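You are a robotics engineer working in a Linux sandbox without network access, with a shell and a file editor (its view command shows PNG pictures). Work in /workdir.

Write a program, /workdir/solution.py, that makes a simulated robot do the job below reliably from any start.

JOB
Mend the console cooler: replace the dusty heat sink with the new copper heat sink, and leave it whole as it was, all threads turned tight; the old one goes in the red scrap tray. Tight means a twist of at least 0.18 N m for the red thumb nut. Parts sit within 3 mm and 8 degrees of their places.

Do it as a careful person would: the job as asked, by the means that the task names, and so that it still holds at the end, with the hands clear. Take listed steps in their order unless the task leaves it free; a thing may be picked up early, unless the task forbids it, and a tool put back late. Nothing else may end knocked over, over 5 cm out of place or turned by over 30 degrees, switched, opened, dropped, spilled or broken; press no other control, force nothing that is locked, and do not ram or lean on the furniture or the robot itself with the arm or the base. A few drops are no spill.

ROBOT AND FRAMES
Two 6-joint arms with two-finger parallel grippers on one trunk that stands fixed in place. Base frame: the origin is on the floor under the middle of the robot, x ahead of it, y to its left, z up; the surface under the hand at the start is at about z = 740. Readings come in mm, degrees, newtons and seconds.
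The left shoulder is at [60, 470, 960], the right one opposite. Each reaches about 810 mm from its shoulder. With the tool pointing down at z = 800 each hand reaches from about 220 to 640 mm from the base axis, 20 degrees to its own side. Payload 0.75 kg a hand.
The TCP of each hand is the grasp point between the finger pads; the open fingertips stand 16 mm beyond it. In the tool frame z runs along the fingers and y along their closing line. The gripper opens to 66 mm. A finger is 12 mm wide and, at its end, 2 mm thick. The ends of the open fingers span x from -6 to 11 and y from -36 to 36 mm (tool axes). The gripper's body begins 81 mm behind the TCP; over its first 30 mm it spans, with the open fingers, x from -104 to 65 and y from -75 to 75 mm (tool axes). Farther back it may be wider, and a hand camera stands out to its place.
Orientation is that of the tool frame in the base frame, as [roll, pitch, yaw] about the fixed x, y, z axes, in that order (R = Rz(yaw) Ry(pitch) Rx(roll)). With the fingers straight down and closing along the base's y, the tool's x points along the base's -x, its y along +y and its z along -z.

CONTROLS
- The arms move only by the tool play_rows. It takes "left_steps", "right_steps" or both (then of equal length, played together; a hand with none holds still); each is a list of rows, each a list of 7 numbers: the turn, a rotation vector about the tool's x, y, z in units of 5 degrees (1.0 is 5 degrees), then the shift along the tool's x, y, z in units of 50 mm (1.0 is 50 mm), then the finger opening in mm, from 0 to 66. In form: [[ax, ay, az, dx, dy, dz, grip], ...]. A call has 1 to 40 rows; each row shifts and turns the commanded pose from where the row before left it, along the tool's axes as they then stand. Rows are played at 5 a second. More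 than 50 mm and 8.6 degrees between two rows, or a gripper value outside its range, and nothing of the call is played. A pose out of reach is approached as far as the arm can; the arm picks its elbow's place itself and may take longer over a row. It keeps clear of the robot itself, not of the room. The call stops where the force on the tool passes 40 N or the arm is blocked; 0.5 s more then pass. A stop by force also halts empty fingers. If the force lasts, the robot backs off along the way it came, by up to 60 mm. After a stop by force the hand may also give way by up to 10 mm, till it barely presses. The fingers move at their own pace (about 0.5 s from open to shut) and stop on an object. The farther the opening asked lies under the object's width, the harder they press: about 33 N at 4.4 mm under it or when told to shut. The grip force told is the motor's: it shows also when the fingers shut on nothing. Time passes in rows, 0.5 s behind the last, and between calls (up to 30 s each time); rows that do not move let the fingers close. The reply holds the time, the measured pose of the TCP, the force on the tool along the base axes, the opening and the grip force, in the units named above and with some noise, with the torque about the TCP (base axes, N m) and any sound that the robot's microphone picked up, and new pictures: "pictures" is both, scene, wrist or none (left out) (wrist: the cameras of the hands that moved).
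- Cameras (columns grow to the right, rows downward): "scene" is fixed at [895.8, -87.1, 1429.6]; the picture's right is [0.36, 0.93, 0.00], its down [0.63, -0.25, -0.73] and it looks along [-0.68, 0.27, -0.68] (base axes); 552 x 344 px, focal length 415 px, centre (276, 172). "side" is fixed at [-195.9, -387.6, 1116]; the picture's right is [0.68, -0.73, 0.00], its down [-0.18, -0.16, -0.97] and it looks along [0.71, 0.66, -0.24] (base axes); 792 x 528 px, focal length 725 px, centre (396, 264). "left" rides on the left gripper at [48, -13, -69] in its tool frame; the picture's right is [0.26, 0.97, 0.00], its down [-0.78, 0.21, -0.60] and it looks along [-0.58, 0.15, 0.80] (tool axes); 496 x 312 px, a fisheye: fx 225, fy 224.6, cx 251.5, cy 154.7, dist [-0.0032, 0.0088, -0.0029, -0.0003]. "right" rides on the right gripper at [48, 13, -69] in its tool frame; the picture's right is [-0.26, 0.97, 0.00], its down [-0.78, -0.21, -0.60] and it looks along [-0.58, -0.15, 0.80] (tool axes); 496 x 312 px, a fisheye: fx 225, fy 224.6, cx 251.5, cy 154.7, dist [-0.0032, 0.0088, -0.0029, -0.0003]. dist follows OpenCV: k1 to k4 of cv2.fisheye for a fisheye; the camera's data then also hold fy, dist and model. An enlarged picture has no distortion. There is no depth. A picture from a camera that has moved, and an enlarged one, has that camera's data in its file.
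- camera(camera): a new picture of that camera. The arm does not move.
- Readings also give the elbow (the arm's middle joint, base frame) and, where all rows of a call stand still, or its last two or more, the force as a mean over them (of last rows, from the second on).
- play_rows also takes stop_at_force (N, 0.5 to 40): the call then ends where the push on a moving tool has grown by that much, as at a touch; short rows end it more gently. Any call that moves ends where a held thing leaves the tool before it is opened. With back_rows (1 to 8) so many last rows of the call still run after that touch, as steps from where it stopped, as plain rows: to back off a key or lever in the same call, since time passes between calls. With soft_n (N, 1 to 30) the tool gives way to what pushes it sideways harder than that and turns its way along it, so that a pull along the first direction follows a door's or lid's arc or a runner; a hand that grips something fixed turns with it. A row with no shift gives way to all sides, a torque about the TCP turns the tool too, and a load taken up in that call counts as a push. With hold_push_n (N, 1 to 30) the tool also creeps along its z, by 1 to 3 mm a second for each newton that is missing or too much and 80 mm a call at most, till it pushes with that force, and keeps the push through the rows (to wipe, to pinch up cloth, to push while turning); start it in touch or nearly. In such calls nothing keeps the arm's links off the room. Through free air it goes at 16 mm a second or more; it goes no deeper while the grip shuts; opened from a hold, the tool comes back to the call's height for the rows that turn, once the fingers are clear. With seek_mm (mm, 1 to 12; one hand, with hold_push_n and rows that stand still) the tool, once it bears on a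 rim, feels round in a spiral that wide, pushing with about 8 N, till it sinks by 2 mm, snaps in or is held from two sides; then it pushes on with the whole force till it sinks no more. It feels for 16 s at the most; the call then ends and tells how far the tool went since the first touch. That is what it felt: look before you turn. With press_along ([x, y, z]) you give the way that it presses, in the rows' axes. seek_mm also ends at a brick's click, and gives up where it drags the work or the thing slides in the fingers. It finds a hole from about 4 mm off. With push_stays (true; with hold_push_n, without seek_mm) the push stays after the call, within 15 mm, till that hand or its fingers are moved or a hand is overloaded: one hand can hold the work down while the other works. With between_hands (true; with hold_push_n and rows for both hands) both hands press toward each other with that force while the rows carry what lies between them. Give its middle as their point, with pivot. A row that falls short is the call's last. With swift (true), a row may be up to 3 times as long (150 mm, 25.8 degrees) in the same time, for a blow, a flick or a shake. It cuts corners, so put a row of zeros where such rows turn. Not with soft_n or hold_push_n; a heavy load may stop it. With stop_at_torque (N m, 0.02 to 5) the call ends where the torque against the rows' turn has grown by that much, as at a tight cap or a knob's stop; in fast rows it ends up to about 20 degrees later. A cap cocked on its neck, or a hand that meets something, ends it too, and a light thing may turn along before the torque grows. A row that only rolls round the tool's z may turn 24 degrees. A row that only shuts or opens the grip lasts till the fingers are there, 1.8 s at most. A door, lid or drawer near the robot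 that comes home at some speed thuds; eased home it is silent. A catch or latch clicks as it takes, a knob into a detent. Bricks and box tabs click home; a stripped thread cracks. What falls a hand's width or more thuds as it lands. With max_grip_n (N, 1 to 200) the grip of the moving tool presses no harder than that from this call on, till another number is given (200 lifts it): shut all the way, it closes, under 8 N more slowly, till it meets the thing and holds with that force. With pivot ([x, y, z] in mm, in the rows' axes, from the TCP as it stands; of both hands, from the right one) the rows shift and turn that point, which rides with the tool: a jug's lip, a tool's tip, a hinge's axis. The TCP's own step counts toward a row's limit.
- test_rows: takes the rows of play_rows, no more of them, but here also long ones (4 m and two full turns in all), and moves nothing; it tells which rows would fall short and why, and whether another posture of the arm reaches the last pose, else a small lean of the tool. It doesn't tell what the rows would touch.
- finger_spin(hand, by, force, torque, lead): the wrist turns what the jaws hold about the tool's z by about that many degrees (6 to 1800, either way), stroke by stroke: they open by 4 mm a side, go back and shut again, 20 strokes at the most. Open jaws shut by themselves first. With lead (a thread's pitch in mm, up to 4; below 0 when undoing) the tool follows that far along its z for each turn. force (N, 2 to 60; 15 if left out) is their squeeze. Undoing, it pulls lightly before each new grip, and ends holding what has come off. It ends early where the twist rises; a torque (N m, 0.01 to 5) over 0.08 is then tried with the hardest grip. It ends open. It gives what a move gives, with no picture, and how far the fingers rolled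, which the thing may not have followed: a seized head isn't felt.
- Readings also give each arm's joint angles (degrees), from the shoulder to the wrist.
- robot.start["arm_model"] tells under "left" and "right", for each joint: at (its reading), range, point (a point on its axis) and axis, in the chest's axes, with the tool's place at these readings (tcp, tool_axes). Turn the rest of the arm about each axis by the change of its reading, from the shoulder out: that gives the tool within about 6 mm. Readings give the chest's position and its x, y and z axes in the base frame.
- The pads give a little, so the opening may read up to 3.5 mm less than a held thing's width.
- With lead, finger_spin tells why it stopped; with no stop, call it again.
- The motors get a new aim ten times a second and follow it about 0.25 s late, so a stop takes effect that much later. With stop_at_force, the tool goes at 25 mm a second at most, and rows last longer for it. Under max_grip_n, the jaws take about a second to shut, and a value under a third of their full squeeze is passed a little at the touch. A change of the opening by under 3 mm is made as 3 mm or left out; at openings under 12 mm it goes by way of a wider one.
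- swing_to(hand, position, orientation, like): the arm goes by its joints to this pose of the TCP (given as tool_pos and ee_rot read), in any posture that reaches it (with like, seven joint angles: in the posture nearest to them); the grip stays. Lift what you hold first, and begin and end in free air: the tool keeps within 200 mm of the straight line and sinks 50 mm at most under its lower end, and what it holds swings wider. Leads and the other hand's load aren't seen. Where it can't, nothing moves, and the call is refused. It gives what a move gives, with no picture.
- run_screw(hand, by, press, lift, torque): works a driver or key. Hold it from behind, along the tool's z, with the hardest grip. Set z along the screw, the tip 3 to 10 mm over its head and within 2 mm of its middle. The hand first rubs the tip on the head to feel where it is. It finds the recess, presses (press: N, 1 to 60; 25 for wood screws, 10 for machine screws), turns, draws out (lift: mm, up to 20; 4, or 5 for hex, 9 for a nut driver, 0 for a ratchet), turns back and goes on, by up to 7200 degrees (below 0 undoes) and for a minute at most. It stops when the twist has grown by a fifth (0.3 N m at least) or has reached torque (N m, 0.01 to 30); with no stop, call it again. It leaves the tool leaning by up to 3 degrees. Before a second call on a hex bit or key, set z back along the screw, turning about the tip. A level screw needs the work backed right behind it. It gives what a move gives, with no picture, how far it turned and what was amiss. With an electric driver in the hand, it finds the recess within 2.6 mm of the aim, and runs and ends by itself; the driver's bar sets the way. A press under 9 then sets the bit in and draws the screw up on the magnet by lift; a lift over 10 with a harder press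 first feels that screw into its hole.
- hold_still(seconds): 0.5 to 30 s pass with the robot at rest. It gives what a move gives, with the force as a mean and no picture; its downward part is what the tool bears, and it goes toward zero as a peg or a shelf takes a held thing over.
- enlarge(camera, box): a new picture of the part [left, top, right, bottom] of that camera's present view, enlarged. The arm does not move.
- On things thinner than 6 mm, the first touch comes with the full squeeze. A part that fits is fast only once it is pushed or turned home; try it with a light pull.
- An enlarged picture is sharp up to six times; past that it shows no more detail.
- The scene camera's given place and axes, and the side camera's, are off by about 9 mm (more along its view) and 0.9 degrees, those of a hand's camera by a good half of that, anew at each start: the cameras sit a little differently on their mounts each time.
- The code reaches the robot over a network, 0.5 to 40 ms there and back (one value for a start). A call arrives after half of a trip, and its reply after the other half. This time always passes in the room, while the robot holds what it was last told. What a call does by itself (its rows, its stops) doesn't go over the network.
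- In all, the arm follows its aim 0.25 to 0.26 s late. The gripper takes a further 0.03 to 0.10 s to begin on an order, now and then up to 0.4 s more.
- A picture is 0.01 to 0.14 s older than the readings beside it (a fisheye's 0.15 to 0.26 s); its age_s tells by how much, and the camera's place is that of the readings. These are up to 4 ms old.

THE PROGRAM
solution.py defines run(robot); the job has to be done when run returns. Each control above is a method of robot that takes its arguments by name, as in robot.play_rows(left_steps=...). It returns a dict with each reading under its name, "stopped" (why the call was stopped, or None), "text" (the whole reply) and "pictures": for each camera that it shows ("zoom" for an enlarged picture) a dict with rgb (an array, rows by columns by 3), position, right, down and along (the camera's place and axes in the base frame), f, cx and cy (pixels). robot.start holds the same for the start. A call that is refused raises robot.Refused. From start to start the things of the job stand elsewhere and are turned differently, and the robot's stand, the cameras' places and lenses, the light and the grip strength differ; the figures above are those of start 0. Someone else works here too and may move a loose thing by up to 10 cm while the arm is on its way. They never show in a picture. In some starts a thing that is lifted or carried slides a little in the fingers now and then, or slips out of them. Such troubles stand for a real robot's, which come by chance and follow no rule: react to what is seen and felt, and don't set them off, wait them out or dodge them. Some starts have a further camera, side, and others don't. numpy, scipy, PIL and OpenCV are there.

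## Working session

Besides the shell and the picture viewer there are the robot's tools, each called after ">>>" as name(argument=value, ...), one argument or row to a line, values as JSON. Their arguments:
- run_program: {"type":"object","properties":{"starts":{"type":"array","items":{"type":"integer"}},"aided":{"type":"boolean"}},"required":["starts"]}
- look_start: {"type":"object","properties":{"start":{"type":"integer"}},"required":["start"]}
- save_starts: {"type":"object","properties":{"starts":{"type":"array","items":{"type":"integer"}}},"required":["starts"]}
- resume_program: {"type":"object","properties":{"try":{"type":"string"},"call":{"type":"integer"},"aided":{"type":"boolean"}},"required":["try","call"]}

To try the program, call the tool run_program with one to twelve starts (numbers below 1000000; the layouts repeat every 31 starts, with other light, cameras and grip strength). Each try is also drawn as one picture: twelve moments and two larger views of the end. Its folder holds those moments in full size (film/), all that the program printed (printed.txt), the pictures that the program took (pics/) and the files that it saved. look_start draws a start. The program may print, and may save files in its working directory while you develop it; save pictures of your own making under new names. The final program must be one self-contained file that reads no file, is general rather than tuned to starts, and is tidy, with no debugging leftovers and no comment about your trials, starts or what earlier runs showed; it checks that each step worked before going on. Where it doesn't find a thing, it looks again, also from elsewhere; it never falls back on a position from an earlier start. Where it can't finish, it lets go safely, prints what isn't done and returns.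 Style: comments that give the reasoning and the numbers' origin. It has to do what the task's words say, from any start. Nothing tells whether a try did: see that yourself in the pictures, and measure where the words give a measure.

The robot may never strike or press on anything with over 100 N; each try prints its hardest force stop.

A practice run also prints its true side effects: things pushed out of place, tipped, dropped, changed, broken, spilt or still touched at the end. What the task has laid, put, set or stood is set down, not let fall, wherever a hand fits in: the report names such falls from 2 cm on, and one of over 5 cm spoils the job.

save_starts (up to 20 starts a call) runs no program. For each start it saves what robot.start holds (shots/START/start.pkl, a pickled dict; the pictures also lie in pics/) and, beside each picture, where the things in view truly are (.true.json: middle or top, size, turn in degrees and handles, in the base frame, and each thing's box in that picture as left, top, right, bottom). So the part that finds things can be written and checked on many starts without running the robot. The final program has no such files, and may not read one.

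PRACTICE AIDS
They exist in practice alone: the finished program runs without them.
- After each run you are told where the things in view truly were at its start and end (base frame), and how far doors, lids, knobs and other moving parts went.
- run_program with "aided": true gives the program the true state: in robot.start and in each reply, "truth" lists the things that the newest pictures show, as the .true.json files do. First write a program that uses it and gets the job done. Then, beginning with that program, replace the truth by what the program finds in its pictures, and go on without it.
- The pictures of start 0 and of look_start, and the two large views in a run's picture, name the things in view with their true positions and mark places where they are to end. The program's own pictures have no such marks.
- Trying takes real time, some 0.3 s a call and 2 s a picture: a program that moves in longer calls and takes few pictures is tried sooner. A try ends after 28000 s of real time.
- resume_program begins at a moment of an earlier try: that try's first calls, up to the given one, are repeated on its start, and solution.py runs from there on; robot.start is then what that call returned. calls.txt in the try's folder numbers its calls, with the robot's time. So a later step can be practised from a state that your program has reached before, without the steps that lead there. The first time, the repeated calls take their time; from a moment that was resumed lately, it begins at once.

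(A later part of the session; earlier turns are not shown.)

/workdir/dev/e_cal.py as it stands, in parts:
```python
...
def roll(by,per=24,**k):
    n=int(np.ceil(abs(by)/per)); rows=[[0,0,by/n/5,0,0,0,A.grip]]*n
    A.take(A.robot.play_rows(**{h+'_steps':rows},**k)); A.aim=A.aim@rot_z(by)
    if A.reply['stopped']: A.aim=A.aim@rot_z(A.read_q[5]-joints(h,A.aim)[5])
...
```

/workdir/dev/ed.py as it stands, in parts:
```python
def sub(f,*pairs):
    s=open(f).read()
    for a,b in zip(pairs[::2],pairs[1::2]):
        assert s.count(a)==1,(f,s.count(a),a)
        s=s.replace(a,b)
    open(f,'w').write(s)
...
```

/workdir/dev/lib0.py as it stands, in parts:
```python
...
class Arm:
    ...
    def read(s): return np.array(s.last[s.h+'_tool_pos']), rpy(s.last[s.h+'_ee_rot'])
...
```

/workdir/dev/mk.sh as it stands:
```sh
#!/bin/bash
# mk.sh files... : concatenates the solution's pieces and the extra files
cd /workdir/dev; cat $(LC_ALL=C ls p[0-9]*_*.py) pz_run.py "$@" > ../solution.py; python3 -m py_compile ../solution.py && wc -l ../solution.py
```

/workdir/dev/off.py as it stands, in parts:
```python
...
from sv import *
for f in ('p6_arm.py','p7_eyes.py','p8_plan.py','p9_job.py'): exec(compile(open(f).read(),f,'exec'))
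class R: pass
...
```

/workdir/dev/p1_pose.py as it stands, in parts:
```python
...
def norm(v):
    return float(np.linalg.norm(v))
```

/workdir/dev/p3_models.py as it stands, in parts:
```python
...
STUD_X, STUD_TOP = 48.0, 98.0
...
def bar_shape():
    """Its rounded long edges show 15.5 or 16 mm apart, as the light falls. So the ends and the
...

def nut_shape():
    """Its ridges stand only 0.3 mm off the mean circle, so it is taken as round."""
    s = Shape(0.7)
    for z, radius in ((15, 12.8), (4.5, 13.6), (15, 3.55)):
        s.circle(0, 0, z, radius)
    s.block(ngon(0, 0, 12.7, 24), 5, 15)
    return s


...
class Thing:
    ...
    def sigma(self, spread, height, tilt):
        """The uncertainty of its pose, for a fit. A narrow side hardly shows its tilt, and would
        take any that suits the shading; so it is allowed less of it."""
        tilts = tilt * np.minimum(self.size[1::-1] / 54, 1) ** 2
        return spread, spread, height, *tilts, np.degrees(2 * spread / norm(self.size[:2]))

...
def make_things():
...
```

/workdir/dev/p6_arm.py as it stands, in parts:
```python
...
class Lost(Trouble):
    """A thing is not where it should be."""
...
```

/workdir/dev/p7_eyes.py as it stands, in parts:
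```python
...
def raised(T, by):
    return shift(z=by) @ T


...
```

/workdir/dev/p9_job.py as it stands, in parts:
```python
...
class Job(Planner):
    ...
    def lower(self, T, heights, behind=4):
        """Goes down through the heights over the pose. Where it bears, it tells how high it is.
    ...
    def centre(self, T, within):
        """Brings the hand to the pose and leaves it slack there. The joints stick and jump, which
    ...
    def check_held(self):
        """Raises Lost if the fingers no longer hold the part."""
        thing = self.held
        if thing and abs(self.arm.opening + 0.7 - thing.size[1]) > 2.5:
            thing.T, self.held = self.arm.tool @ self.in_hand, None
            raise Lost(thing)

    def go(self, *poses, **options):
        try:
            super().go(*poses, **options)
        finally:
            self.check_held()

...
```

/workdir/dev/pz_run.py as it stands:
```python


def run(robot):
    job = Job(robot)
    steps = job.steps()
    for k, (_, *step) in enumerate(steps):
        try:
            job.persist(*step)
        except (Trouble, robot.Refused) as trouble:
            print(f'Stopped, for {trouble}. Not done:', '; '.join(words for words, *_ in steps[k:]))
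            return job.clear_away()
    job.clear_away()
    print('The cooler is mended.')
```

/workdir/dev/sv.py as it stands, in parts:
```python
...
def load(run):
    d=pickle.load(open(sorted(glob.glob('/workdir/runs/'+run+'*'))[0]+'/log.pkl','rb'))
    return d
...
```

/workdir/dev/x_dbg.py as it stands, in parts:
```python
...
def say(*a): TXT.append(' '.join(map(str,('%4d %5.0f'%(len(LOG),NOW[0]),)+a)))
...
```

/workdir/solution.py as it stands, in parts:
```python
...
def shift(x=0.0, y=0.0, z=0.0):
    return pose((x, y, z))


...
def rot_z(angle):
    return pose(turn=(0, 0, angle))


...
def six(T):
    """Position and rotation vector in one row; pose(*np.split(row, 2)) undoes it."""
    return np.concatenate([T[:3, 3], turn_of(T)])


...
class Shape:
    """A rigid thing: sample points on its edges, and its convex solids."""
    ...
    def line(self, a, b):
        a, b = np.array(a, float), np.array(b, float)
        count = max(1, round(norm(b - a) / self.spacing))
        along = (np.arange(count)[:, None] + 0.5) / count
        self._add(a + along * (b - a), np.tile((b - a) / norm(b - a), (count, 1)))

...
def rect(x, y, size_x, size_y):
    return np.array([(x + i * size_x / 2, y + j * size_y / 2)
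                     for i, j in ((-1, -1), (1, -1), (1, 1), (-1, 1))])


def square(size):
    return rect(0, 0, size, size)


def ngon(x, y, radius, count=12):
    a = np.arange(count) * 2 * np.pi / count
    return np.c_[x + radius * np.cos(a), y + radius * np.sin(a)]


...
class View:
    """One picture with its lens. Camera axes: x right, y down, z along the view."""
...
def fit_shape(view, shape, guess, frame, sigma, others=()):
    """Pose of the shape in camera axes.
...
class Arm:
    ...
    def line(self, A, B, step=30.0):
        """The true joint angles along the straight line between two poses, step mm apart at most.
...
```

```bash
cd /workdir/runs/056_start519; python3 - <<'E'
from PIL import Image,ImageDraw
M=Image.new('RGB',(1400,900))
for i,(k,box) in enumerate([(375,(70,220,440,360)),(483,(80,200,450,340)),(423,(80,190,450,330)),(343,(160,0,340,140))]):
    im=Image.open(f'pics/{k}_zoom.png').convert('RGB').crop(box); s=min(700/im.width,450/im.height)
    im=im.resize((int(im.width*s),int(im.height*s)),Image.LANCZOS); ImageDraw.Draw(im).text((3,3),str(k),fill=(255,255,0)); M.paste(im,((i%2)*700,(i//2)*450))
M.save('/tmp/m.png')
E
```

```text
(no output)
```

View /tmp/m.png

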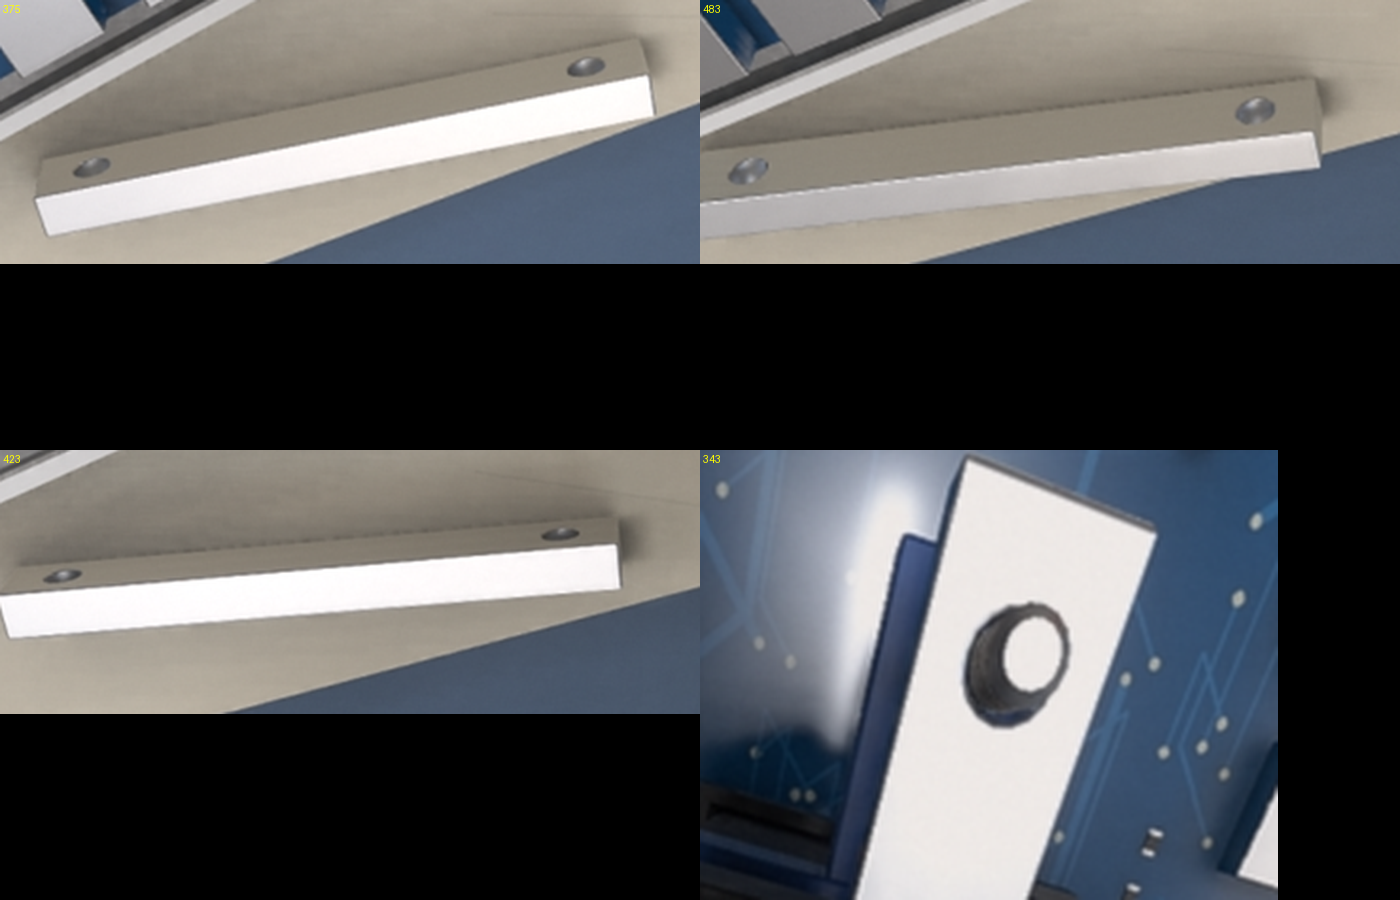

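```bash
cd /workdir/dev; cat x_dbg.py; echo ------; cat e9.py; echo -----; cat x_flip.py; echo ----; cat ed.py; grep -m12 -n -i 'held\|in_hand' ../runs/055_start448/log.txt | cut -c1-200
```

```text
# ---- development only: logging round the real classes ----
import pickle, time, traceback
np.set_printoptions(precision=2, suppress=True, linewidth=170)
LOG=[]; TRUTH={}; PICS=[]; FITS=[]; NOW=[0]
class Spy:
    def __init__(s,robot): s.r=robot; s.start=robot.start; s.Refused=robot.Refused; s.n=0; s.keep(robot.start)
    def keep(s,out):
        NOW[0]=out.get('time',NOW[0])
        if out.get('truth'): TRUTH['now']=out['truth']
    def __getattr__(s,n):
        f=getattr(s.r,n)
        def g(**k):
            w0=time.time(); out=f(**k); s.keep(out); s.n+=1
            LOG.append(dict(wall=time.time()-w0,call=n,args=k,out={a:b for a,b in out.items() if a!='pictures'}))
            if out.get('pictures'): PICS.append((len(LOG),list(out['pictures'].values())[0]))
            extra=[l for l in out.get('text','').split('\n') if l and not l.startswith(('left_','right_','chest','time','left joints allow','right joints allow')) and n not in('enlarge','camera')]
            extra=[e for e in extra if 'joints allow' not in e and not e.startswith(('stops so far','stopped in'))]
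            if extra or out.get('stopped'): say('   TEXT',out.get('stopped'),extra)
            return out
        return g
TXT=[]
def say(*a): TXT.append(' '.join(map(str,('%4d %5.0f'%(len(LOG),NOW[0]),)+a)))
_fs=fit_shape
def fit_shape(view,shape,guess,frame,sigma,others=()):
    f=_fs(view,shape,guess,frame,sigma,others); f.dbg=(view,shape,f.T.copy(),others); RECENT.append(f); del RECENT[:-30]; return f
RECENT=[]
def note_fit(name,f,W):
    view,shape,T,others=f.dbg
    px=view.project(seen_edges(view,shape,T,others)[0]) if f.count else np.zeros((0,2))
    k=[i for i,(n,p) in enumerate(PICS) if p['rgb'] is view.raw][-1]
    FITS.append(dict(pic=k,name=name,share=f.share,px=px.astype(np.float32),T=T,pose=getattr(view,'pose',None),mount=W.arm.mount,opening=W.arm.opening)); return k
_vi=View.__init__
def _init(s,p): _vi(s,p); s.raw=p['rgb']
View.__init__=_init
_fit=Workplace.fit
def fit_(W,view,thing,guesses,sigma):
    f=_fit(W,view,thing,guesses,sigma); f.dbg=(view,thing.shape,inv(view.pose)@f.T,RECENT[-1].dbg[3]); k=note_fit(thing.name,f,W)
    say('  fit p%d'%k,thing.name,'%.2f'%f.share,f.count,'moved',six(inv(guesses[0])@f.T).round(1)); return f
Workplace.fit=fit_
_cand=Workplace.candidates
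def cand_(W,view,thing,*a):
    c=_cand(W,view,thing,*a); say('  cand p%d'%(len(PICS)-1),thing.name,[('%.2f'%s,int(T[0,3]),int(T[1,3])) for s,T in c]); return c
Workplace.candidates=cand_
_cal=Workplace.calibrate
def cal_(W):
    try: _cal(W)
    finally: say('calibrated',W.arm.side,W.arm.zeros,W.arm.mount[:3,3],'console',W.console.T[:3,3],'%.1f'%yaw_of(W.console.T))
Workplace.calibrate=cal_
_sh=Workplace.see_held
def sh_(W,view):
    before=W.in_hand
    RECENT.clear()
    try: return _sh(W,view)
    finally:
        f=max(RECENT,key=lambda f:f.share); k=note_fit('held',f,W)
        say('  held p%d'%k,W.held.name,'%.2f'%f.share,f.count,'moved',six(inv(before)@W.in_hand).round(1))
Workplace.see_held=sh_
_low=Job.lower
def low_(W,T,hs,*b):
    n=len(LOG); o=_low(W,T,hs,*b); a=W.arm; rows=[]
    for l,h in zip(LOG[n:],hs):
        r=l['out']; R=shift(*r[a.side+'_tool_pos']); R[:3,:3]=Rotation.from_euler('xyz',r[a.side+'_ee_rot'],degrees=True).as_matrix()
        d=forward(a.side,joints(a.side,R)+a.zeros)[:3,3]-T[:3,3]; rows.append('%g:%.1f(%.1f,%.1f)%.0f'%(h,d[2],d[0],d[1],r[a.side+'_force'][2]))
    say('  lower',None if o is None else '%.1f'%o,' '.join(rows)); return o
Job.lower=low_
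_plan=Planner.plan
def plan_(W,t,g):
    o=_plan(W,t,g); say('  plan',t.name,o[0].side,'lean %.0f'%(180-tilt_of(o[1])),o[2][:3,3].round(),'%.0f'%yaw_of(o[2]),o[3]); return o
Planner.plan=plan_
_sn=Job.see_nut
def sn_(W,n,*a):
    r=_sn(W,n,*a); say('  rise %.1f -> %.1f'%(r,W.rise_of(n))); return r
Job.see_nut=sn_
def dump(W):
    open('log.txt','w').write('\n'.join(TXT)+'\n')
    for n,p in PICS: p['rgb']=cv2.imencode('.jpg',np.asarray(p['rgb']),[1,97,cv2.IMWRITE_JPEG_SAMPLING_FACTOR,cv2.IMWRITE_JPEG_SAMPLING_FACTOR_444])[1]
    pickle.dump(dict(log=LOG,pics=PICS,fits=FITS,bare=W.bare,things={t.name:t.T for t in W.things}),open('log.pkl','wb'))
_pl=Arm.play
def pl_(a,aims,**k):
    r=_pl(a,aims,**k)
    if 'max_grip_n' in k: say('  grip %.1f'%a.opening,a.reply[a.side+'_gripper_force'],a.reply[a.side+'_force'],a.tool[:3,3].round(1))
    elif a.grip==0 and len(aims)>8 and abs(a.read_q[5])>160 or 'stop_at_torque' in k: say('  rolled to %.0f'%a.read_q[5],a.opening,a.reply[a.side+'_wrist_torque'],a.reply[a.side+'_force'],a.tool[:3,3].round(1))
    return r
Arm.play=pl_
_go=Job.go
def go_(W,*p,**k):
    try: _go(W,*p,**k)
    finally:
        if k.get('free') is False: say('  lift miss',(W.arm.tool-p[-1])[:3,3].round(1),W.arm.reply[W.arm.side+'_force'],W.arm.opening)
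Job.go=go_

_rec=Job.recover
def rec_(W,t):
    say('RECOVER',t,'|',truth_line()); return _rec(W,t)
Job.recover=rec_
def truth_line():
    t=TRUTH.get('now') or []; t=t['things'] if isinstance(t,dict) else t
    return '; '.join('%s %d %d %d y%d t%d'%(x['name'].split()[-1] if 'sink' not in x['name'] else x['name'][:6],*x['centre'],x['yaw'],x['tilt']) for x in t if 'centre' in x and 'leaflet' not in x['name'] and 'board' not in x['name'])
TW=[]
_tw=Arm.twist.fget
def tw_(a):
    r=_tw(a); TW.append('%.0f:%.2f'%(a.read_q[5],r)); return r
Arm.twist=property(tw_)
_tu=Job.twist_up
def tu_(W,n,*a):
    try: return _tu(W,n,*a)
    finally: say('  twist',n.name,*TW); TW.clear()
Job.twist_up=tu_
------
RESUME=None
#RESUME#
def state(W): return dict(things=[(t.T,t.seated,t.spot) for t in W.things],arms=[(a.zeros,a.mount,a.lag,a.aim,a.grip,a.calibrated) for a in W.arms],arm=W.arms.index(W.arm),bare=W.bare,leaflet=W.leaflet)
def restore(W,s):
    for t,v in zip(W.things,s['things']): t.T,t.seated,t.spot=v
    for a,v in zip(W.arms,s['arms']): a.zeros,a.mount,a.lag,a.aim,a.grip,a.calibrated=v; a.reach=reach_of(a.zeros[2])
    W.arm=W.arms[s['arm']]; W.bare=s['bare']; W.leaflet=s['leaflet']
def run(robot):
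    import zlib,base64
    robot=Spy(robot); t0=time.process_time(); first=None; n0=0
    if RESUME:
        first,n0,s,pics=pickle.loads(zlib.decompress(base64.b64decode(RESUME)))
        robot.start=dict(robot.start,pictures={k:dict(p,rgb=np.zeros(p['rgb'],np.uint8)) for k,p in pics.items()})
    S={'pics':{k:dict(p,rgb=np.asarray(p['rgb']).shape) for k,p in robot.start['pictures'].items()}}
    W=Job(robot)
    if RESUME: restore(W,s)
    try:
        for name,*step in W.steps():
            if first and name!=first: continue
            first=None
            if W.arm: S[name]=(n0+len(LOG),pickle.loads(pickle.dumps(state(W))))
            say('STEP',name); W.persist(*step)
        W.clear_away(); print('done')
    except Exception: print(name); print(traceback.format_exc()[-300:]); say(traceback.format_exc())
    finally: dump(W); pickle.dump(S,open('states.pkl','wb')); print('cpu',time.process_time()-t0)
-----

# ---- development only: the first nut is turned over on purpose ----
_to=Job.turn_over; _tk=Job.take; FLIPPED=[]
def to_(W,n):
    say('TURN OVER')
    try: _to(W,n)
    finally: W.arm.picture((100,0,400,300)); say('TURNED',truth_line())
Job.turn_over=to_
def tk_(W,t,g):
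    _tk(W,t,g)
    if t in W.nuts: say('on_head',t.on_head)
    if t is W.nuts[0] and W.bar.seated and W.copper.seated and not FLIPPED and round(W.console.T[0,3])%2: FLIPPED.append(1); t.on_head=True
Job.take=tk_
----
def sub(f,*pairs):
    s=open(f).read()
    for a,b in zip(pairs[::2],pairs[1::2]):
        assert s.count(a)==1,(f,s.count(a),a)
        s=s.replace(a,b)
    open(f,'w').write(s)
def cut(f,a,b,new):
    s=open(f).read(); i=s.index(a); j=s.index(b,i) if b else len(s)
    open(f,'w').write(s[:i]+new+s[j:])
75: 168   267   held p40 first thumb nut 0.58 188 moved [-0.2 -0.1 -0.7 -0.1  0.1  0. ]
124: 257   404   held p50 second thumb nut 0.77 172 moved [-0.3 -0.2 -3.2 -0.   0.1 -0. ]
137: 289   445   held p52 clamp bar 0.85 212 moved [-0.6 -0.2 -0.8  0.   0.3 -0.1]
150: 321   485   held p54 fan 0.85 334 moved [ 0.7  0.  -0.7  0.2 -0.   0.2]
165: 355   525   held p56 air collar 0.77 482 moved [-0.7 -0.1 -0.1 -0.4  0.5  0. ]
177: 386   562   held p58 dusty heat sink 0.84 959 moved [ 1.2 -0.  -0.7 -0.  -0.2 -0.1]
195: 450   649   held p70 copper heat sink 0.90 957 moved [-0.5 -0.1 -0.  -0.1  0.2 -0.2]
211: 491   697   held p74 air collar 0.78 482 moved [ 0.5 -0.   0.7  0.  -0.1  0. ]
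226: 534   743   held p78 fan 0.85 334 moved [ 0.8  0.1 -0.   0.2  0.4  0.4]
241: 571   785   held p82 clamp bar 0.87 211 moved [ 0.6 -0.   0.6 -0.2 -0.2  0.1]
256: 612   827   held p86 first thumb nut 0.73 189 moved [-0.5  0.2  0.5  0.   0.  -0. ]
306: 728   980   held p98 second thumb nut 0.68 176 moved [ 0.1  0.1 -1.4 -0.4 -0.1 -0. ]
```

```bash
cd /workdir/runs; python3 - <<'E'
import glob,re,collections,numpy as np
D=collections.defaultdict(list)
for f in glob.glob('04[5-9]_*/log.txt')+glob.glob('05*_*/log.txt'):
    for l in open(f):
        m=re.search(r'held p\d+ (.*?) (\d\.\d\d) \d+ moved \[(.*)\]',l)
        if m:
            v=np.array(m[3].split(),float); n='nut' if 'nut' in m[1] else m[1]
            D[n].append(v)
for n,v in D.items():
    v=np.array(v); big=v[np.linalg.norm(v[:,:3],axis=1)>3.6]
    print(n,len(v),'z mean %.1f sd %.1f'%(np.median(v[:,2]),v[np.abs(v[:,2])<3,2].std()),len(big),[tuple(b[[0,2]].tolist()) for b in big][:24])
E
grep -h -B7 -A6 'RECOVER the clamp bar' 05[0-5]_*/log.txt | grep -E 'RECOVER|plan clamp|held|fit p.*clamp|grip' | cut -c1-150 | head -70
```

```text
nut 335 z mean -0.7 sd 1.0 15 [(3.0, -1.8), (1.0, -3.6), (-2.2, -4.6), (0.1, -3.1), (2.0, -3.5), (-0.2, -5.8), (-0.1, -3.5), (-0.0, -7.1), (-1.5, -6.4), (-0.0, -3.3), (0.5, -4.8), (-0.0, -4.5), (1.5, -4.5), (0.7, -4.0), (-0.6, -5.4)]
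clamp bar 152 z mean 0.0 sd 0.9 1 [(-2.1, -3.7)]
fan 149 z mean -0.4 sd 0.9 13 [(-3.9, 4.3), (-0.6, -5.9), (-0.1, -5.8), (0.1, -5.3), (-0.2, -7.4), (-0.6, -5.0), (-0.2, -4.4), (0.7, -5.0), (-2.6, -3.4), (0.9, -3.9), (-3.5, -0.9), (-0.1, -3.6), (0.2, -5.2)]
air collar 147 z mean -0.1 sd 1.0 1 [(6.4, 4.6)]
dusty heat sink 76 z mean -0.1 sd 1.1 7 [(1.9, -5.7), (-0.7, -7.0), (0.1, -4.7), (-0.3, 2.5), (-0.2, -1.4), (3.1, -11.0), (0.8, -6.6)]
copper heat sink 91 z mean 0.0 sd 0.8 4 [(-1.2, -3.7), (-1.2, -4.3), (-0.1, -6.6), (-1.5, -6.0)]
 535   738   grip 15.1 19.9 [1.4, -1.2, 0.2] [ 420.6 -569.7  758.6]
 539   743    TEXT stopped in row 3 (right hand): the held thing left the tool; the commanded pose is now the measured one []
 539   743 RECOVER the clamp bar is not where it was | console 385 -127 801 y-125 t0; copper 390 -130 787 y-125 t0; collar 390 -130 813 y-126 t0; fan 
 548   762   fit p67 clamp bar 0.88 251 moved [ 1.2 -3.  -0.3  0.   0.2 -0.6]
 548   762   plan clamp bar right lean 0 [ 388. -128.  830.] -125 True
 552   769   fit p68 clamp bar 0.95 223 moved [ 0.4  0.6 -0.8 -0.1 -0.3  0. ]
 555   772   fit p69 clamp bar 0.92 201 moved [-0.2 -0.1  0.1 -0.  -0.1 -0. ]
 254   387   grip 15.1 19.4 [2.6, 2.3, 0.7] [ 372.4 -135.2  850.7]
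 261   397    TEXT stopped in row 10 (right hand): the held thing left the tool; the commanded pose is now the measured one ['heard: thud']
 261   397 RECOVER the clamp bar is not where it was | console 361 -135 801 y-133 t0; copper 258 -270 768 y-37 t0; collar 364 -138 813 y-133 t0; fan 3
 270   412   fit p40 clamp bar 0.94 258 moved [ 2.9 -0.1 -2.3 -1.9 -2.4  1.1]
 270   412   plan clamp bar right lean 0 [ 466. -286.  740.] -135 True
 274   417   fit p41 clamp bar 0.86 251 moved [ 2.   1.4  2.9  0.1 -2.4 -0.2]
 277   420   fit p42 clamp bar 0.82 251 moved [-0.1 -0.1 -0.1 -0.  -0.1  0. ]
 310   471   grip 15.2 20.1 [8.6, 14.3, 2.8] [364.7   2.2 847.3]
 313   475    TEXT stopped in row 4 (right hand): the held thing left the tool; the commanded pose is now the measured one []
 313   475 RECOVER the clamp bar is not where it was | console 353 -1 801 y-91 t0; copper 398 -171 768 y10 t0; collar 358 -1 813 y-91 t0; fan 358 -1 8
 320   482   fit p57 clamp bar 0.88 257 moved [ 0.1 -0.4  0.3 -0.  -1.   0. ]
 320   482   plan clamp bar right lean 0 [ 346. -248.  752.] -5 True
 573   784   fit p72 clamp bar 0.81 229 moved [ 0.4  0.2  0.2  0.1 -1.2  0.1]
 576   786   fit p73 clamp bar 0.78 221 moved [ 0.3  0.1 -0.   0.1 -0.1 -0.1]
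 582   792   grip 15.2 19.1 [0.8, -0.1, -0.2] [ 421.5 -343.2  758.5]
 584   795    TEXT stopped in row 1 (right hand): the held thing left the tool; the commanded pose is now the measured one []
 584   795 RECOVER the clamp bar is not where it was | console 372 8 801 y-105 t0; copper 377 7 787 y-105 t0; collar 378 7 813 y-105 t0; fan 378 7 822
 593   812   fit p75 clamp bar 0.92 258 moved [-3.4 -2.4 -3.1 -1.4  1.9  0.5]
 593   812   plan clamp bar right lean 0 [379.   8. 830.] -104 True
 597   817   fit p76 clamp bar 0.86 238 moved [ 0.1 -0.   2.3  1.3 -1.9  0.2]
 600   820   fit p77 clamp bar 0.77 225 moved [ 0.  -0.2  0.1  0.1 -0.1 -0.1]
 253   385   grip 15.2 19.3 [-4.7, -5.8, 0.7] [ 415.4 -121.   848.7]
 257   391    TEXT stopped in row 4 (right hand): the held thing left the tool; the commanded pose is now the measured one []
 257   391 RECOVER the clamp bar is not where it was | console 403 -120 801 y-114 t0; copper 354 -321 768 y79 t0; collar 408 -122 813 y-114 t0; fan 40
 264   398   fit p39 clamp bar 0.78 252 moved [ 0.6  0.2  1.3 -0.   0.7  0.1]
 264   398   plan clamp bar right lean 0 [ 560. -214.  740.] -127 True
 550   749   plan clamp bar left lean 0 [357.  47. 830.] -102 True
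 554   757   fit p70 clamp bar 0.94 251 moved [-0.   0.1  0.3  0.   0.6  0.4]
 557   760   fit p71 clamp bar 0.04 240 moved [-1.1  1.2 -0.1  0.   0.3 -0.1]
 557   760 RECOVER the clamp bar is not where it was | console 360 51 801 y-102 t0; copper 364 49 787 y78 t0; collar 365 50 813 y-102 t0; fan 365 50 8
 565   776   fit p73 clamp bar 0.94 258 moved [-7.3 -0.3 -4.  -0.8  1.4 -1.5]
 565   776   plan clamp bar left lean 0 [357.  47. 830.] -102 True
 569   781   fit p74 clamp bar 0.93 213 moved [-2.1  0.   4.1 -0.1  1.5  0.1]
 572   784   fit p75 clamp bar 0.92 215 moved [ 0.2  0.2  0.1 -0.   0.2  0. ]
 291   441   grip 15.0 17.6 [-2.2, -3.3, 0.9] [372.2  24.9 850.7]
 298   450    TEXT stopped in row 7 (right hand): the held thing left the tool; the commanded pose is now the measured one []
 298   450 RECOVER the clamp bar is not where it was | console 370 30 801 y-93 t0; copper 500 -134 768 y157 t0; collar 375 30 813 y-93 t0; fan 376 30 
 303   459   fit p48 clamp bar 0.52 257 moved [-0.5 -4.2 -0.3 -0.   2.8 -0.3]
 309   470   fit p50 clamp bar 0.48 172 moved [-12.3   7.6  19.8   0.3  -1.2  -0.1]
 311   471   fit p51 clamp bar 0.34 252 moved [-0.8  0.5  5.9  0.1  3.1  0. ]
 313   472   fit p52 clamp bar 0.35 247 moved [-0.4 -2.5  6.5  0.8  0.9 -0.4]
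 253   386   grip 15.1 19.5 [-0.5, 0.3, 0.0] [ 354.6 -130.4  849.1]
 258   392    TEXT stopped in row 5 (right hand): the held thing left the tool; the commanded pose is now the measured one []
 258   392 RECOVER the clamp bar is not where it was | console 359 -128 801 y-133 t0; copper 274 -432 764 y39 t17; collar 362 -131 813 y-133 t0; fan 3
 265   399   fit p38 clamp bar 0.77 228 moved [1.  0.1 1.8 0.  0.7 0.2]
 265   399   plan clamp bar right lean 0 [ 405. -333.  740.] -118 True
 297   433   held p40 clamp bar 0.85 209 moved [ 1.6  0.   0.4  0.  -0.6  0.3]
 305   442 RECOVER the clamp bar did not land where the ground should be | console 454 59 801 y-85 t0; copper 534 -162 768 y-96 t0; collar 459 60 813 
 307   447 RECOVER there is no place for the clamp bar | console 454 59 801 y-85 t0; copper 534 -162 768 y-96 t0; collar 459 60 813 y-85 t0; fan 458 6
 307   447 RECOVER there is no place for the clamp bar | console 454 59 801 y-85 t0; copper 534 -162 768 y-96 t0; collar 459 60 813 y-85 t0; fan 458 6
 307   447 RECOVER there is no place for the clamp bar | console 454 59 801 y-85 t0; copper 534 -162 768 y-96 t0; collar 459 60 813 y-85 t0; fan 458 6
 307   447 RECOVER there is no place for the clamp bar | console 454 59 801 y-85 t0; copper 534 -162 768 y-96 t0; collar 459 60 813 y-85 t0; fan 458 6
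 307   447 RECOVER there is no place for the clamp bar | console 454 59 801 y-85 t0; copper 534 -162 768 y-96 t0; collar 459 60 813 y-85 t0; fan 458 6
 536   746   plan clamp bar left lean 0 [377. 103. 830.] -85 True
 540   752   fit p70 clamp bar 0.84 251 moved [-0.2  0.6 -0.3  0.1 -0.   0. ]
 543   755   fit p71 clamp bar 0.03 251 moved [ 0.1  0.4  0.1 -0.  -0.2  0.1]
 543   755 RECOVER the clamp bar is not where it was | console 369 102 801 y-86 t0; copper 373 102 787 y94 t0; collar 374 102 813 y-86 t0; fan 375 102
 551   772   fit p73 clamp bar 0.78 257 moved [-1.8 -2.1  2.2  0.1 -0.8  0.9]
 551   772   plan clamp bar left lean 0 [377. 103. 830.] -85 True
 555   777   fit p74 clamp bar 0.86 251 moved [ 0.3 -0.3 -2.2  1.1 -0.8 -0.3]
 558   779   fit p75 clamp bar 0.82 251 moved [ 0.2 -0.3  0.3  0.   0.2  0. ]
 340   498   plan clamp bar left lean 6 [504. 210. 752.] 180 True
 351   514   grip 0.0 6.9 [-3.6, 3.9, -0.8] [463.6  59.3 855.1]
```

```bash
cd /workdir/dev; mkdir -p bak4; cp p[0-9]*_*.py pz_run.py bak4/; python3 - <<'E'
exec(open('ed.py').read())
sub('p9_job.py','''            raise Lost(thing)
        self.centre(thing.T @ grasp, 1.5)
''','''            raise Lost(thing)
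        if thing is self.bar:       # a part may slide 7 mm in the pads, so these take 8 of its 9
            grasp = raised(grasp, -2.5)
        self.centre(thing.T @ grasp, 1.5)
''')
E
cat > x_cyc.py <<'E'

# ---- development only: feel the fan's top, then carry the bar in and out ----
_st=Job.steps; _tk=Job.take; _ce=Job.centre; NOWT=[None,0]
def st_(W):
    s=_st(W)[:4]
    for k in range(7): s+=[('in %d'%k,W.fit_part,W.bar),('out %d'%k,W.move_once,W.bar,None)]
    return s
Job.steps=st_
def tk_(W,t,g):
    NOWT[0]=t
    try: _tk(W,t,g)
    finally: NOWT[0]=None
Job.take=tk_
def ce_(W,T,w):
    if NOWT[0] is W.bar and NOWT[1]<2:
        NOWT[1]+=1; say('PROBE',W.bar.seated); W.lower(T,np.arange(1,-8,-1.0)); W.go(raised(T,2.5),step=4)
    _ce(W,T,w)
    if NOWT[0] is W.bar: say('centred',(inv(T)@W.arm.tool)[:3,3].round(1),W.arm.push)
Job.centre=ce_
E
./mk.sh x_dbg.py x_cyc.py e9.py
```

```text
2142 ../solution.py
```

>>> run_program(
  starts=[518,519,521,130],
  aided=true,
)

```text
start 518: the program ran to its end; ended at 1044 s after 851 calls; force stops 0; side effects: none; picture: runs/057_start518/film.png
truly, at the start (base frame, mm): open games console middle [357.0, 28.0, 801.0], turned -87.0 degrees; copper heat sink middle [464.0, -182.0, 768.0], turned 62.0 degrees; blue air collar middle [362.0, 28.0, 813.0], turned -87.0 degrees; processor fan middle [362.0, 28.0, 822.0], turned -87.0 degrees; clamp bar middle [362.0, 28.0, 834.0], turned -87.0 degrees; red thumb nut middle [359.0, 76.0, 846.0], turned -87.0 degrees; red thumb nut middle [365.0, -20.0, 846.0], turned -87.0 degrees; dusty heat sink middle [362.0, 28.0, 787.0], turned -87.0 degrees; scrap tray top [420.0, 281.0, 756.0], turned -89.0 degrees; beige job board middle [367.0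, 36.0, 746.0], turned -89.0 degrees; red scrap tray middle [420.0, 281.0, 766.0], turned -89.0 degrees; console cooler leaflet middle [663.0, 105.0, 873.0], turned -93.0 degrees
truly, at the end (base frame, mm): open games console middle [357.0, 28.0, 801.0], turned -87.0 degrees; copper heat sink middle [464.0, -182.0, 768.0], turned 62.0 degrees; blue air collar middle [362.0, 27.0, 813.0], turned -87.0 degrees; processor fan middle [361.0, 27.0, 822.0], turned -87.0 degrees; clamp bar middle [534.0, 304.0, 744.0], turned -90.0 degrees; red thumb nut middle [406.0, 191.0, 759.0], turned 65.0 degrees; red thumb nut middle [314.0, -132.0, 759.0], turned 56.0 degrees; dusty heat sink middle [362.0, 28.0, 787.0], turned -87.0 degrees; scrap tray top [420.0, 281.0, 756.0], turned -89.0 degrees; red scrap tray middle [420.0, 281.0, 766.0], turned -89.0 degrees
done
cpu 63.601832204000004

start 519: the program ran to its end; ended at 1085 s after 888 calls; force stops 0; side effects: none; picture: runs/057_start519/film.png
truly, at the start (base frame, mm): open games console middle [373.0, 37.0, 801.0], turned -87.0 degrees; copper heat sink middle [484.0, -210.0, 768.0], turned -79.0 degrees; blue air collar middle [378.0, 37.0, 813.0], turned -87.0 degrees; processor fan middle [378.0, 37.0, 822.0], turned -87.0 degrees; clamp bar middle [378.0, 37.0, 834.0], turned -87.0 degrees; red thumb nut middle [375.0, 85.0, 846.0], turned -87.0 degrees; red thumb nut middle [380.0, -11.0, 846.0], turned -87.0 degrees; dusty heat sink middle [378.0, 37.0, 787.0], turned -87.0 degrees; scrap tray top [464.0, 298.0, 756.0], turned -95.0 degrees; beige job board middle [388.0, 59.0, 746.0], turned -95.0 degrees; red scrap tray middle [464.0, 298.0, 766.0], turned -95.0 degrees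; console cooler leaflet middle [698.0, 96.0, 873.0], turned -82.0 degrees
truly, at the end (base frame, mm): open games console middle [373.0, 37.0, 801.0], turned -87.0 degrees; copper heat sink middle [484.0, -210.0, 768.0], turned -79.0 degrees; blue air collar middle [379.0, 37.0, 813.0], turned -87.0 degrees; processor fan middle [379.0, 37.0, 822.0], turned -87.0 degrees; clamp bar middle [445.0, 407.0, 744.0], turned -5.0 degrees; red thumb nut middle [492.0, 130.0, 759.0], turned 156.0 degrees; red thumb nut middle [440.0, -112.0, 759.0], turned 49.0 degrees; dusty heat sink middle [378.0, 37.0, 787.0], turned -87.0 degrees; scrap tray top [464.0, 298.0, 756.0], turned -95.0 degrees; red scrap tray middle [464.0, 298.0, 766.0], turned -95.0 degrees
done
cpu 61.613261425

start 521: the program ran to its end; ended at 1093 s after 823 calls; force stops 0; side effects: none; picture: runs/057_start521/film.png
truly, at the start (base frame, mm): open games console middle [351.0, -133.0, 801.0], turned -138.0 degrees; copper heat sink middle [244.0, -445.0, 768.0], turned 140.0 degrees; blue air collar middle [355.0, -136.0, 813.0], turned -138.0 degrees; processor fan middle [355.0, -136.0, 822.0], turned -138.0 degrees; clamp bar middle [355.0, -136.0, 834.0], turned -138.0 degrees; red thumb nut middle [390.0, -104.0, 846.0], turned -138.0 degrees; red thumb nut middle [319.0, -169.0, 846.0], turned -138.0 degrees; dusty heat sink middle [355.0, -136.0, 787.0], turned -138.0 degrees; scrap tray top [540.0, -41.0, 756.0], turned -134.0 degrees; console cooler leaflet middle [569.0, -383.0, 873.0], turned -134.0 degrees; beige job board middle [331.0, -181.0, 746.0], turned -134.0 degrees; red scrap tray middle [540.0, -41.0, 766.0], turned -134.0 degrees
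truly, at the end (base frame, mm): open games console middle [351.0, -133.0, 801.0], turned -138.0 degrees; copper heat sink middle [244.0, -445.0, 768.0], turned 140.0 degrees; blue air collar middle [355.0, -136.0, 813.0], turned -138.0 degrees; processor fan middle [356.0, -136.0, 822.0], turned -138.0 degrees; clamp bar middle [376.0, -631.0, 744.0], turned 47.0 degrees; red thumb nut middle [546.0, -175.0, 747.0], turned 96.0 degrees; red thumb nut middle [427.0, -316.0, 747.0], turned 119.0 degrees; dusty heat sink middle [355.0, -136.0, 787.0], turned -138.0 degrees; scrap tray top [540.0, -41.0, 756.0], turned -134.0 degrees; console cooler leaflet middle [569.0, -383.0, 873.0], turned -134.0 degrees; beige job board middle [332.0, -181.0, 746.0], turned -134.0 degrees
done
cpu 46.343772827

start 130: the program ran to its end; ended at 1056 s after 880 calls; force stops 0; side effects: none; picture: runs/057_start130/film.png
truly, at the start (base frame, mm): open games console middle [354.0, -159.0, 801.0], turned -142.0 degrees; copper heat sink middle [266.0, -387.0, 768.0], turned -118.0 degrees; blue air collar middle [357.0, -163.0, 813.0], turned -142.0 degrees; processor fan middle [357.0, -163.0, 822.0], turned -142.0 degrees; clamp bar middle [357.0, -163.0, 834.0], turned -142.0 degrees; red thumb nut middle [395.0, -134.0, 846.0], turned -142.0 degrees; red thumb nut middle [319.0, -192.0, 846.0], turned -142.0 degrees; dusty heat sink middle [357.0, -163.0, 787.0], turned -142.0 degrees; scrap tray top [574.0, -12.0, 756.0], turned -136.0 degrees; beige job board middle [360.0, -144.0, 746.0], turned -136.0 degrees; red scrap tray middle [574.0, -12.0, 766.0], turned -136.0 degrees; console cooler leaflet middle [630.0, -347.0, 873.0], turned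 -124.0 degrees
truly, at the end (base frame, mm): open games console middle [354.0, -159.0, 801.0], turned -142.0 degrees; copper heat sink middle [266.0, -387.0, 768.0], turned -118.0 degrees; blue air collar middle [358.0, -163.0, 813.0], turned -143.0 degrees; processor fan middle [358.0, -164.0, 822.0], turned -143.0 degrees; clamp bar middle [332.0, -440.0, 744.0], turned -136.0 degrees; red thumb nut middle [554.0, -186.0, 747.0], turned 118.0 degrees; red thumb nut middle [307.0, -542.0, 747.0], turned -1.0 degrees; dusty heat sink middle [357.0, -163.0, 787.0], turned -142.0 degrees; scrap tray top [574.0, -12.0, 756.0], turned -136.0 degrees; beige job board middle [360.0, -143.0, 746.0], turned -136.0 degrees; console cooler leaflet middle [630.0, -347.0, 873.0], turned -124.0 degrees
Trying again: the clamp bar is not where it was
Trying again: the clamp bar is not where it was
done
cpu 60.612916549000005
```

```bash
cd /workdir/runs; for d in 057_*; do echo $d; grep -A1 PROBE $d/log.txt | grep -v '^--' | cut -c1-220; python3 - $d <<'E'
import sys,re
L=open(sys.argv[1]+'/log.txt').read().split('STEP take off the clamp bar')[1].split('\n')
print(' centred z',[ (l.split('[')[1].split(']')[0].split()[2], l.split()[-1]) for l in L if 'centred' in l])
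print(' grip',[l.split()[3] for l in L if ' grip ' in l])
print(' held z',[l.split('[')[1].split()[2] for l in L if 'held p' in l])
for l in L:
    if 'RECOVER' in l or 'TEXT' in l: print(l[:130])
E
done
```

```text
057_start130
 243   375 PROBE True
 251   381   lower -1.9 1:0.9(-0.4,0.9)2 0:0.1(0.7,0.3)2 -1:-1.4(-1.5,-1.0)2 -2:-1.8(-0.0,-0.1)7 -3:-1.9(-0.0,-0.1)9 -4:-1.9(0.1,-0.1)9 -5:-1.9(0.1,0.0)13 -6:-1.7(-0.3,-0.6)-2
 287   420 PROBE False
 292   424   lower -1.5 1:0.7(-0.5,-0.4)4 0:-1.1(-0.3,0.3)4 -1:-1.4(0.0,0.0)11 -2:-1.5(0.2,-0.1)21 -3:-1.3(0.2,-0.1)10
 centred z [('-0.2', '-2.8'), ('-0.', '0.1'), ('-0.2', '-1.3'), ('-1.4', '1.5'), ('-0.1', '-1.2'), ('0.4', '-1.2'), ('0.8', '-0.7'), ('0.7', '-1.8'), ('-1.', '-1.4'), ('0.7', '-1.2'), ('-1.3', '-1.7'), ('-0.5', '-3.3'), ('-0.7', '-0.9'), ('1.1', '3.5'), ('0.', '-0.8'), ('0.3', '-1.6'), ('1.3', '0.0')]
 grip ['15.0', '15.0', '15.0', '15.0', '15.0', '15.0', '15.0', '15.0', '15.0', '15.0', '15.0', '15.0', '15.0', '15.0', '15.0', '15.0', '15.0']
 held z ['-0.8', '0.2', '-3.', '-1.2', '-0.4', '0.6', '0.6', '0.9', '-1.3', '0.6', '-1.6', '-0.3', '1.2', '-0.3', '1.']
 718   866    TEXT stopped in row 5 (right hand): the held thing left the tool; the commanded pose is now the measured one []
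 718   866 RECOVER the clamp bar is not where it was | console 354 -159 801 y-142 t0; copper 266 -387 768 y-118 t0; collar 358 -16
 785   945    TEXT stopped in row 14 (right hand): the held thing left the tool; the commanded pose is now the measured one ['hear
 785   945 RECOVER the clamp bar is not where it was | console 354 -159 801 y-142 t0; copper 266 -387 768 y-118 t0; collar 357 -16
057_start518
 282   447 PROBE True
 289   453   lower -1.3 1:0.9(0.5,1.0)-3 0:0.9(0.1,0.6)1 -1:-0.9(-0.8,1.7)-0 -2:-1.0(-0.0,-0.1)1 -3:-1.3(0.5,-0.3)8 -4:-1.3(0.5,-0.4)7 -5:-1.2(0.5,-0.4)0
 324   491 PROBE False
 330   496   lower -0.2 1:0.8(-0.7,0.3)4 0:0.1(-0.9,0.4)3 -1:-0.0(-0.7,0.3)4 -2:-0.3(-0.2,0.6)8 -3:-0.2(-0.1,0.5)9 -4:-0.1(-0.3,0.5)1
 centred z [('-0.8', '-1.6'), ('-1.1', '-1.6'), ('1.2', '-1.7'), ('-0.2', '0.6'), ('0.6', '-1.5'), ('0.1', '-2.0'), ('-0.4', '-0.3'), ('0.1', '-1.0'), ('-1.5', '-0.5'), ('0.1', '0.2'), ('-0.9', '-1.2'), ('-0.6', '-0.6'), ('0.6', '-2.3'), ('-1.2', '-1.0'), ('1.2', '-1.7')]
 grip ['15.1', '15.1', '15.1', '15.1', '15.1', '15.1', '15.1', '15.1', '15.1', '15.1', '15.1', '15.1', '15.1', '15.1', '15.1']
 held z ['-1.1', '-0.8', '-0.6', '0.8', '-0.2', '0.4', '-0.6', '0.2', '-2.3', '0.4', '-1.8', '-0.4', '0.', '-0.', '0.5']
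057_start519
 295   456 PROBE True
 302   462   lower -1.5 1:-0.2(-0.8,0.1)2 0:-0.1(-0.7,0.2)3 -1:-0.5(-0.0,0.2)2 -2:-1.4(-0.4,0.6)2 -3:-1.5(-0.0,0.2)6 -4:-1.5(-0.0,0.2)10 -5:-1.4(-0.1,0.3)2
 338   502 PROBE False
 345   508   lower -0.9 1:0.4(-2.2,0.3)3 0:0.3(0.8,0.7)4 -1:-0.6(0.9,-0.2)4 -2:-0.9(0.8,-0.1)5 -3:-0.9(0.8,-0.1)7 -4:-0.9(0.8,-0.2)10 -5:-0.9(0.8,-0.1)-1
 centred z [('0.3', '-0.1'), ('0.2', '-3.1'), ('0.5', '0.9'), ('-0.3', '-2.2'), ('1.', '-1.1'), ('-0.6', '-1.4'), ('0.1', '-1.2'), ('-1.', '-1.6'), ('-0.6', '-1.9'), ('0.4', '0.7'), ('-0.2', '-1.1'), ('-0.2', '-2.8'), ('1.1', '-0.7'), ('0.5', '-1.8'), ('-0.8', '0.0')]
 grip ['15.1', '15.1', '15.1', '15.1', '15.1', '15.1', '15.1', '15.1', '15.1', '15.1', '15.1', '15.1', '15.1', '15.1', '15.1']
 held z ['-0.', '0.1', '-0.2', '-1.7', '-1.6', '-1.5', '-3.1', '-1.1', '-1.5', '0.9', '-0.2', '-0.7', '-1.1', '0.7', '0.1', '-1.7']
057_start521
 243   381 PROBE True
 250   386   lower -1.5 1:0.5(0.4,0.3)3 0:-1.4(-0.6,-0.8)1 -1:-1.5(-0.3,-0.3)-4 -2:-1.4(0.4,0.3)7 -3:-1.5(0.5,0.4)10 -4:-1.5(0.5,0.5)10 -5:-1.4(0.4,0.5)2
 287   434 PROBE False
 293   440   lower -1.1 1:1.3(-1.1,-1.1)3 0:0.7(0.8,-0.8)3 -1:-0.6(0.3,-0.1)4 -2:-0.9(0.7,-0.5)6 -3:-1.1(0.9,-1.3)11 -4:-1.0(0.8,-1.1)-1
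 centred z [('0.3', '-0.8'), ('0.3', '-2.3'), ('1.1', '-1.1'), ('0.6', '-1.8'), ('-0.3', '0.4'), ('0.8', '-2.6'), ('0.5', '-0.9'), ('0.2', '-2.4'), ('-0.3', '-0.1'), ('-0.4', '-1.3'), ('-0.2', '-2.2'), ('-0.2', '-2.2'), ('-0.1', '-0.8'), ('0.5', '-1.5'), ('-0.2', '-1.6')]
 grip ['15.1', '15.1', '15.1', '15.1', '15.1', '15.1', '15.1', '15.1', '15.1', '15.1', '15.1', '15.1', '15.1', '15.1', '15.1']
 held z ['-0.4', '-3.4', '0.2', '0.9', '-3.6', '1.2', '-0.', '-1.4', '-0.9', '-0.', '-1.', '0.', '-1.', '0.9', '-1.']
```

```bash
cd /workdir/dev; python3 - <<'E'
exec(open('ed.py').read())
sub('p3_models.py','''def nut_shape():''','''def bar_on_side_shape():
    """The bar on its narrow side, as it may land after a fall."""
    s = Shape(4.0)
    s.box(rect(0, 0, 117, 9), 0, 15.7)
    s.spacing = 0.5
    for side, y in square(2) * (1, 4.5):
        s.line((side * 58.5, 0, 15.7), (side * 58.5, 0.9 * y, 15.7))
        hole = np.insert(ngon(side * STUD_X, 7.85, 3.8, 16), 1, y, axis=1)
        for a, b in zip(hole, np.roll(hole, 1, axis=0)):
            s.line(a, b)
    return s


def nut_shape():''')
E
./mk.sh; cat > g40.py <<'E'
import sys,json,glob,pickle; sys.path.insert(0,'/workdir')
from solution import *
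from PIL import Image
F,S=bar_shape(),bar_on_side_shape(); print(len(F.points),len(S.points))
th=[t for t in make_things() if t.name=='clamp bar'][0]
def best(view,shape,h,guesses,sig):
    f=max((fit_shape(view,shape,T,T@shift(z=h),sig) for T in guesses),key=lambda f:f.share)
    for _ in range(2): f=max((fit_shape(view,shape,f.T@m,f.T@m@shift(z=h),np.minimum(sig,2.5)) for m in (np.eye(4),*th.alike)),key=lambda f:f.share)
    return f
d='/workdir/runs/056_start519/pics/'
for k in (375,413,423,425,433,443,483,527,556,603,654,697,781,784,1038,1041,1282,1285):
    j=json.load(open(d+'%03d_zoom.json'%k)); j=j.get('camera',j); j['rgb']=np.array(Image.open(d+'%03d_zoom.png'%k).convert('RGB')); j.pop('dist',None)
    v=View(j); T0=inv(v.told)@shift(489,119,752)@rot_z(-105)
    s=best(v,S,16,[T0@shift(x,y) for x in (-16,0,16) for y in (-24,-12,0,12,24)],th.sigma(6,5,8))
    s2=best(v,S,16,[s.T@shift(2,3),s.T@shift(2,3,8)],th.sigma(6,5,8))
    f=best(v,F,9,[s.T,s.T@shift(z=8)],th.sigma(6,5,8))
    print(k,'side %.2f %d (%.2f) flat %.2f %d'%(s.share,s.count,s2.share,f.share,f.count),six(inv(T0)@s.T).round(0))
E
python3 g40.py
```

```text
2002 ../solution.py
292 364
375 side 0.79 227 (0.79) flat 0.43 257 [ 5. -3.  6.  0. -2. -1.]
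413 side 0.80 228 (0.80) flat 0.35 251 [ 5. -3.  6.  0. -1. -1.]
423 side 0.76 228 (0.76) flat 0.37 251 [ 6. -2.  4.  0. -4. -2.]
425 side 0.74 228 (0.74) flat 0.38 251 [ 6. -2.  4.  0. -4. -2.]
433 side 0.78 233 (0.78) flat 0.43 257 [-1.  2. -5. -1.  3.  1.]
443 side 0.78 233 (0.78) flat 0.42 257 [-1.  2. -6. -1.  3.  1.]
483 side 0.72 233 (0.72) flat 0.32 257 [ 8. -1.  3. -0. -4. -3.]
527 side 0.75 227 (0.76) flat 0.39 251 [ 2. -2.  2.  1.  1. -0.]
556 side 0.74 233 (0.74) flat 0.32 257 [ 9. -0.  1.  0. -5. -2.]
603 side 0.79 227 (0.79) flat 0.42 252 [ 5. -3.  5.  0. -2. -1.]
654 side 0.75 229 (0.75) flat 0.35 251 [ 6. -2.  4. -0. -4. -2.]
697 side 0.79 136 (0.80) flat 0.45 150 [-5.  2. -2. -1.  6.  2.]
781 side 0.80 114 (0.80) flat 0.46 126 [-6.  1. -1.  0.  3.  1.]
784 side 0.74 119 (0.74) flat 0.47 128 [-7.  2. -1.  0.  2.  1.]
1038 side 0.80 159 (0.80) flat 0.44 178 [-4.  0.  2. -1.  6.  2.]
1041 side 0.77 144 (0.78) flat 0.47 184 [-5.  1. -0. -1.  5.  2.]
1282 side 0.82 160 (0.82) flat 0.44 185 [-4. -0.  1. -1.  6.  2.]
1285 side 0.78 142 (0.78) flat 0.48 178 [-5.  1.  0. -1.  4.  2.]
```

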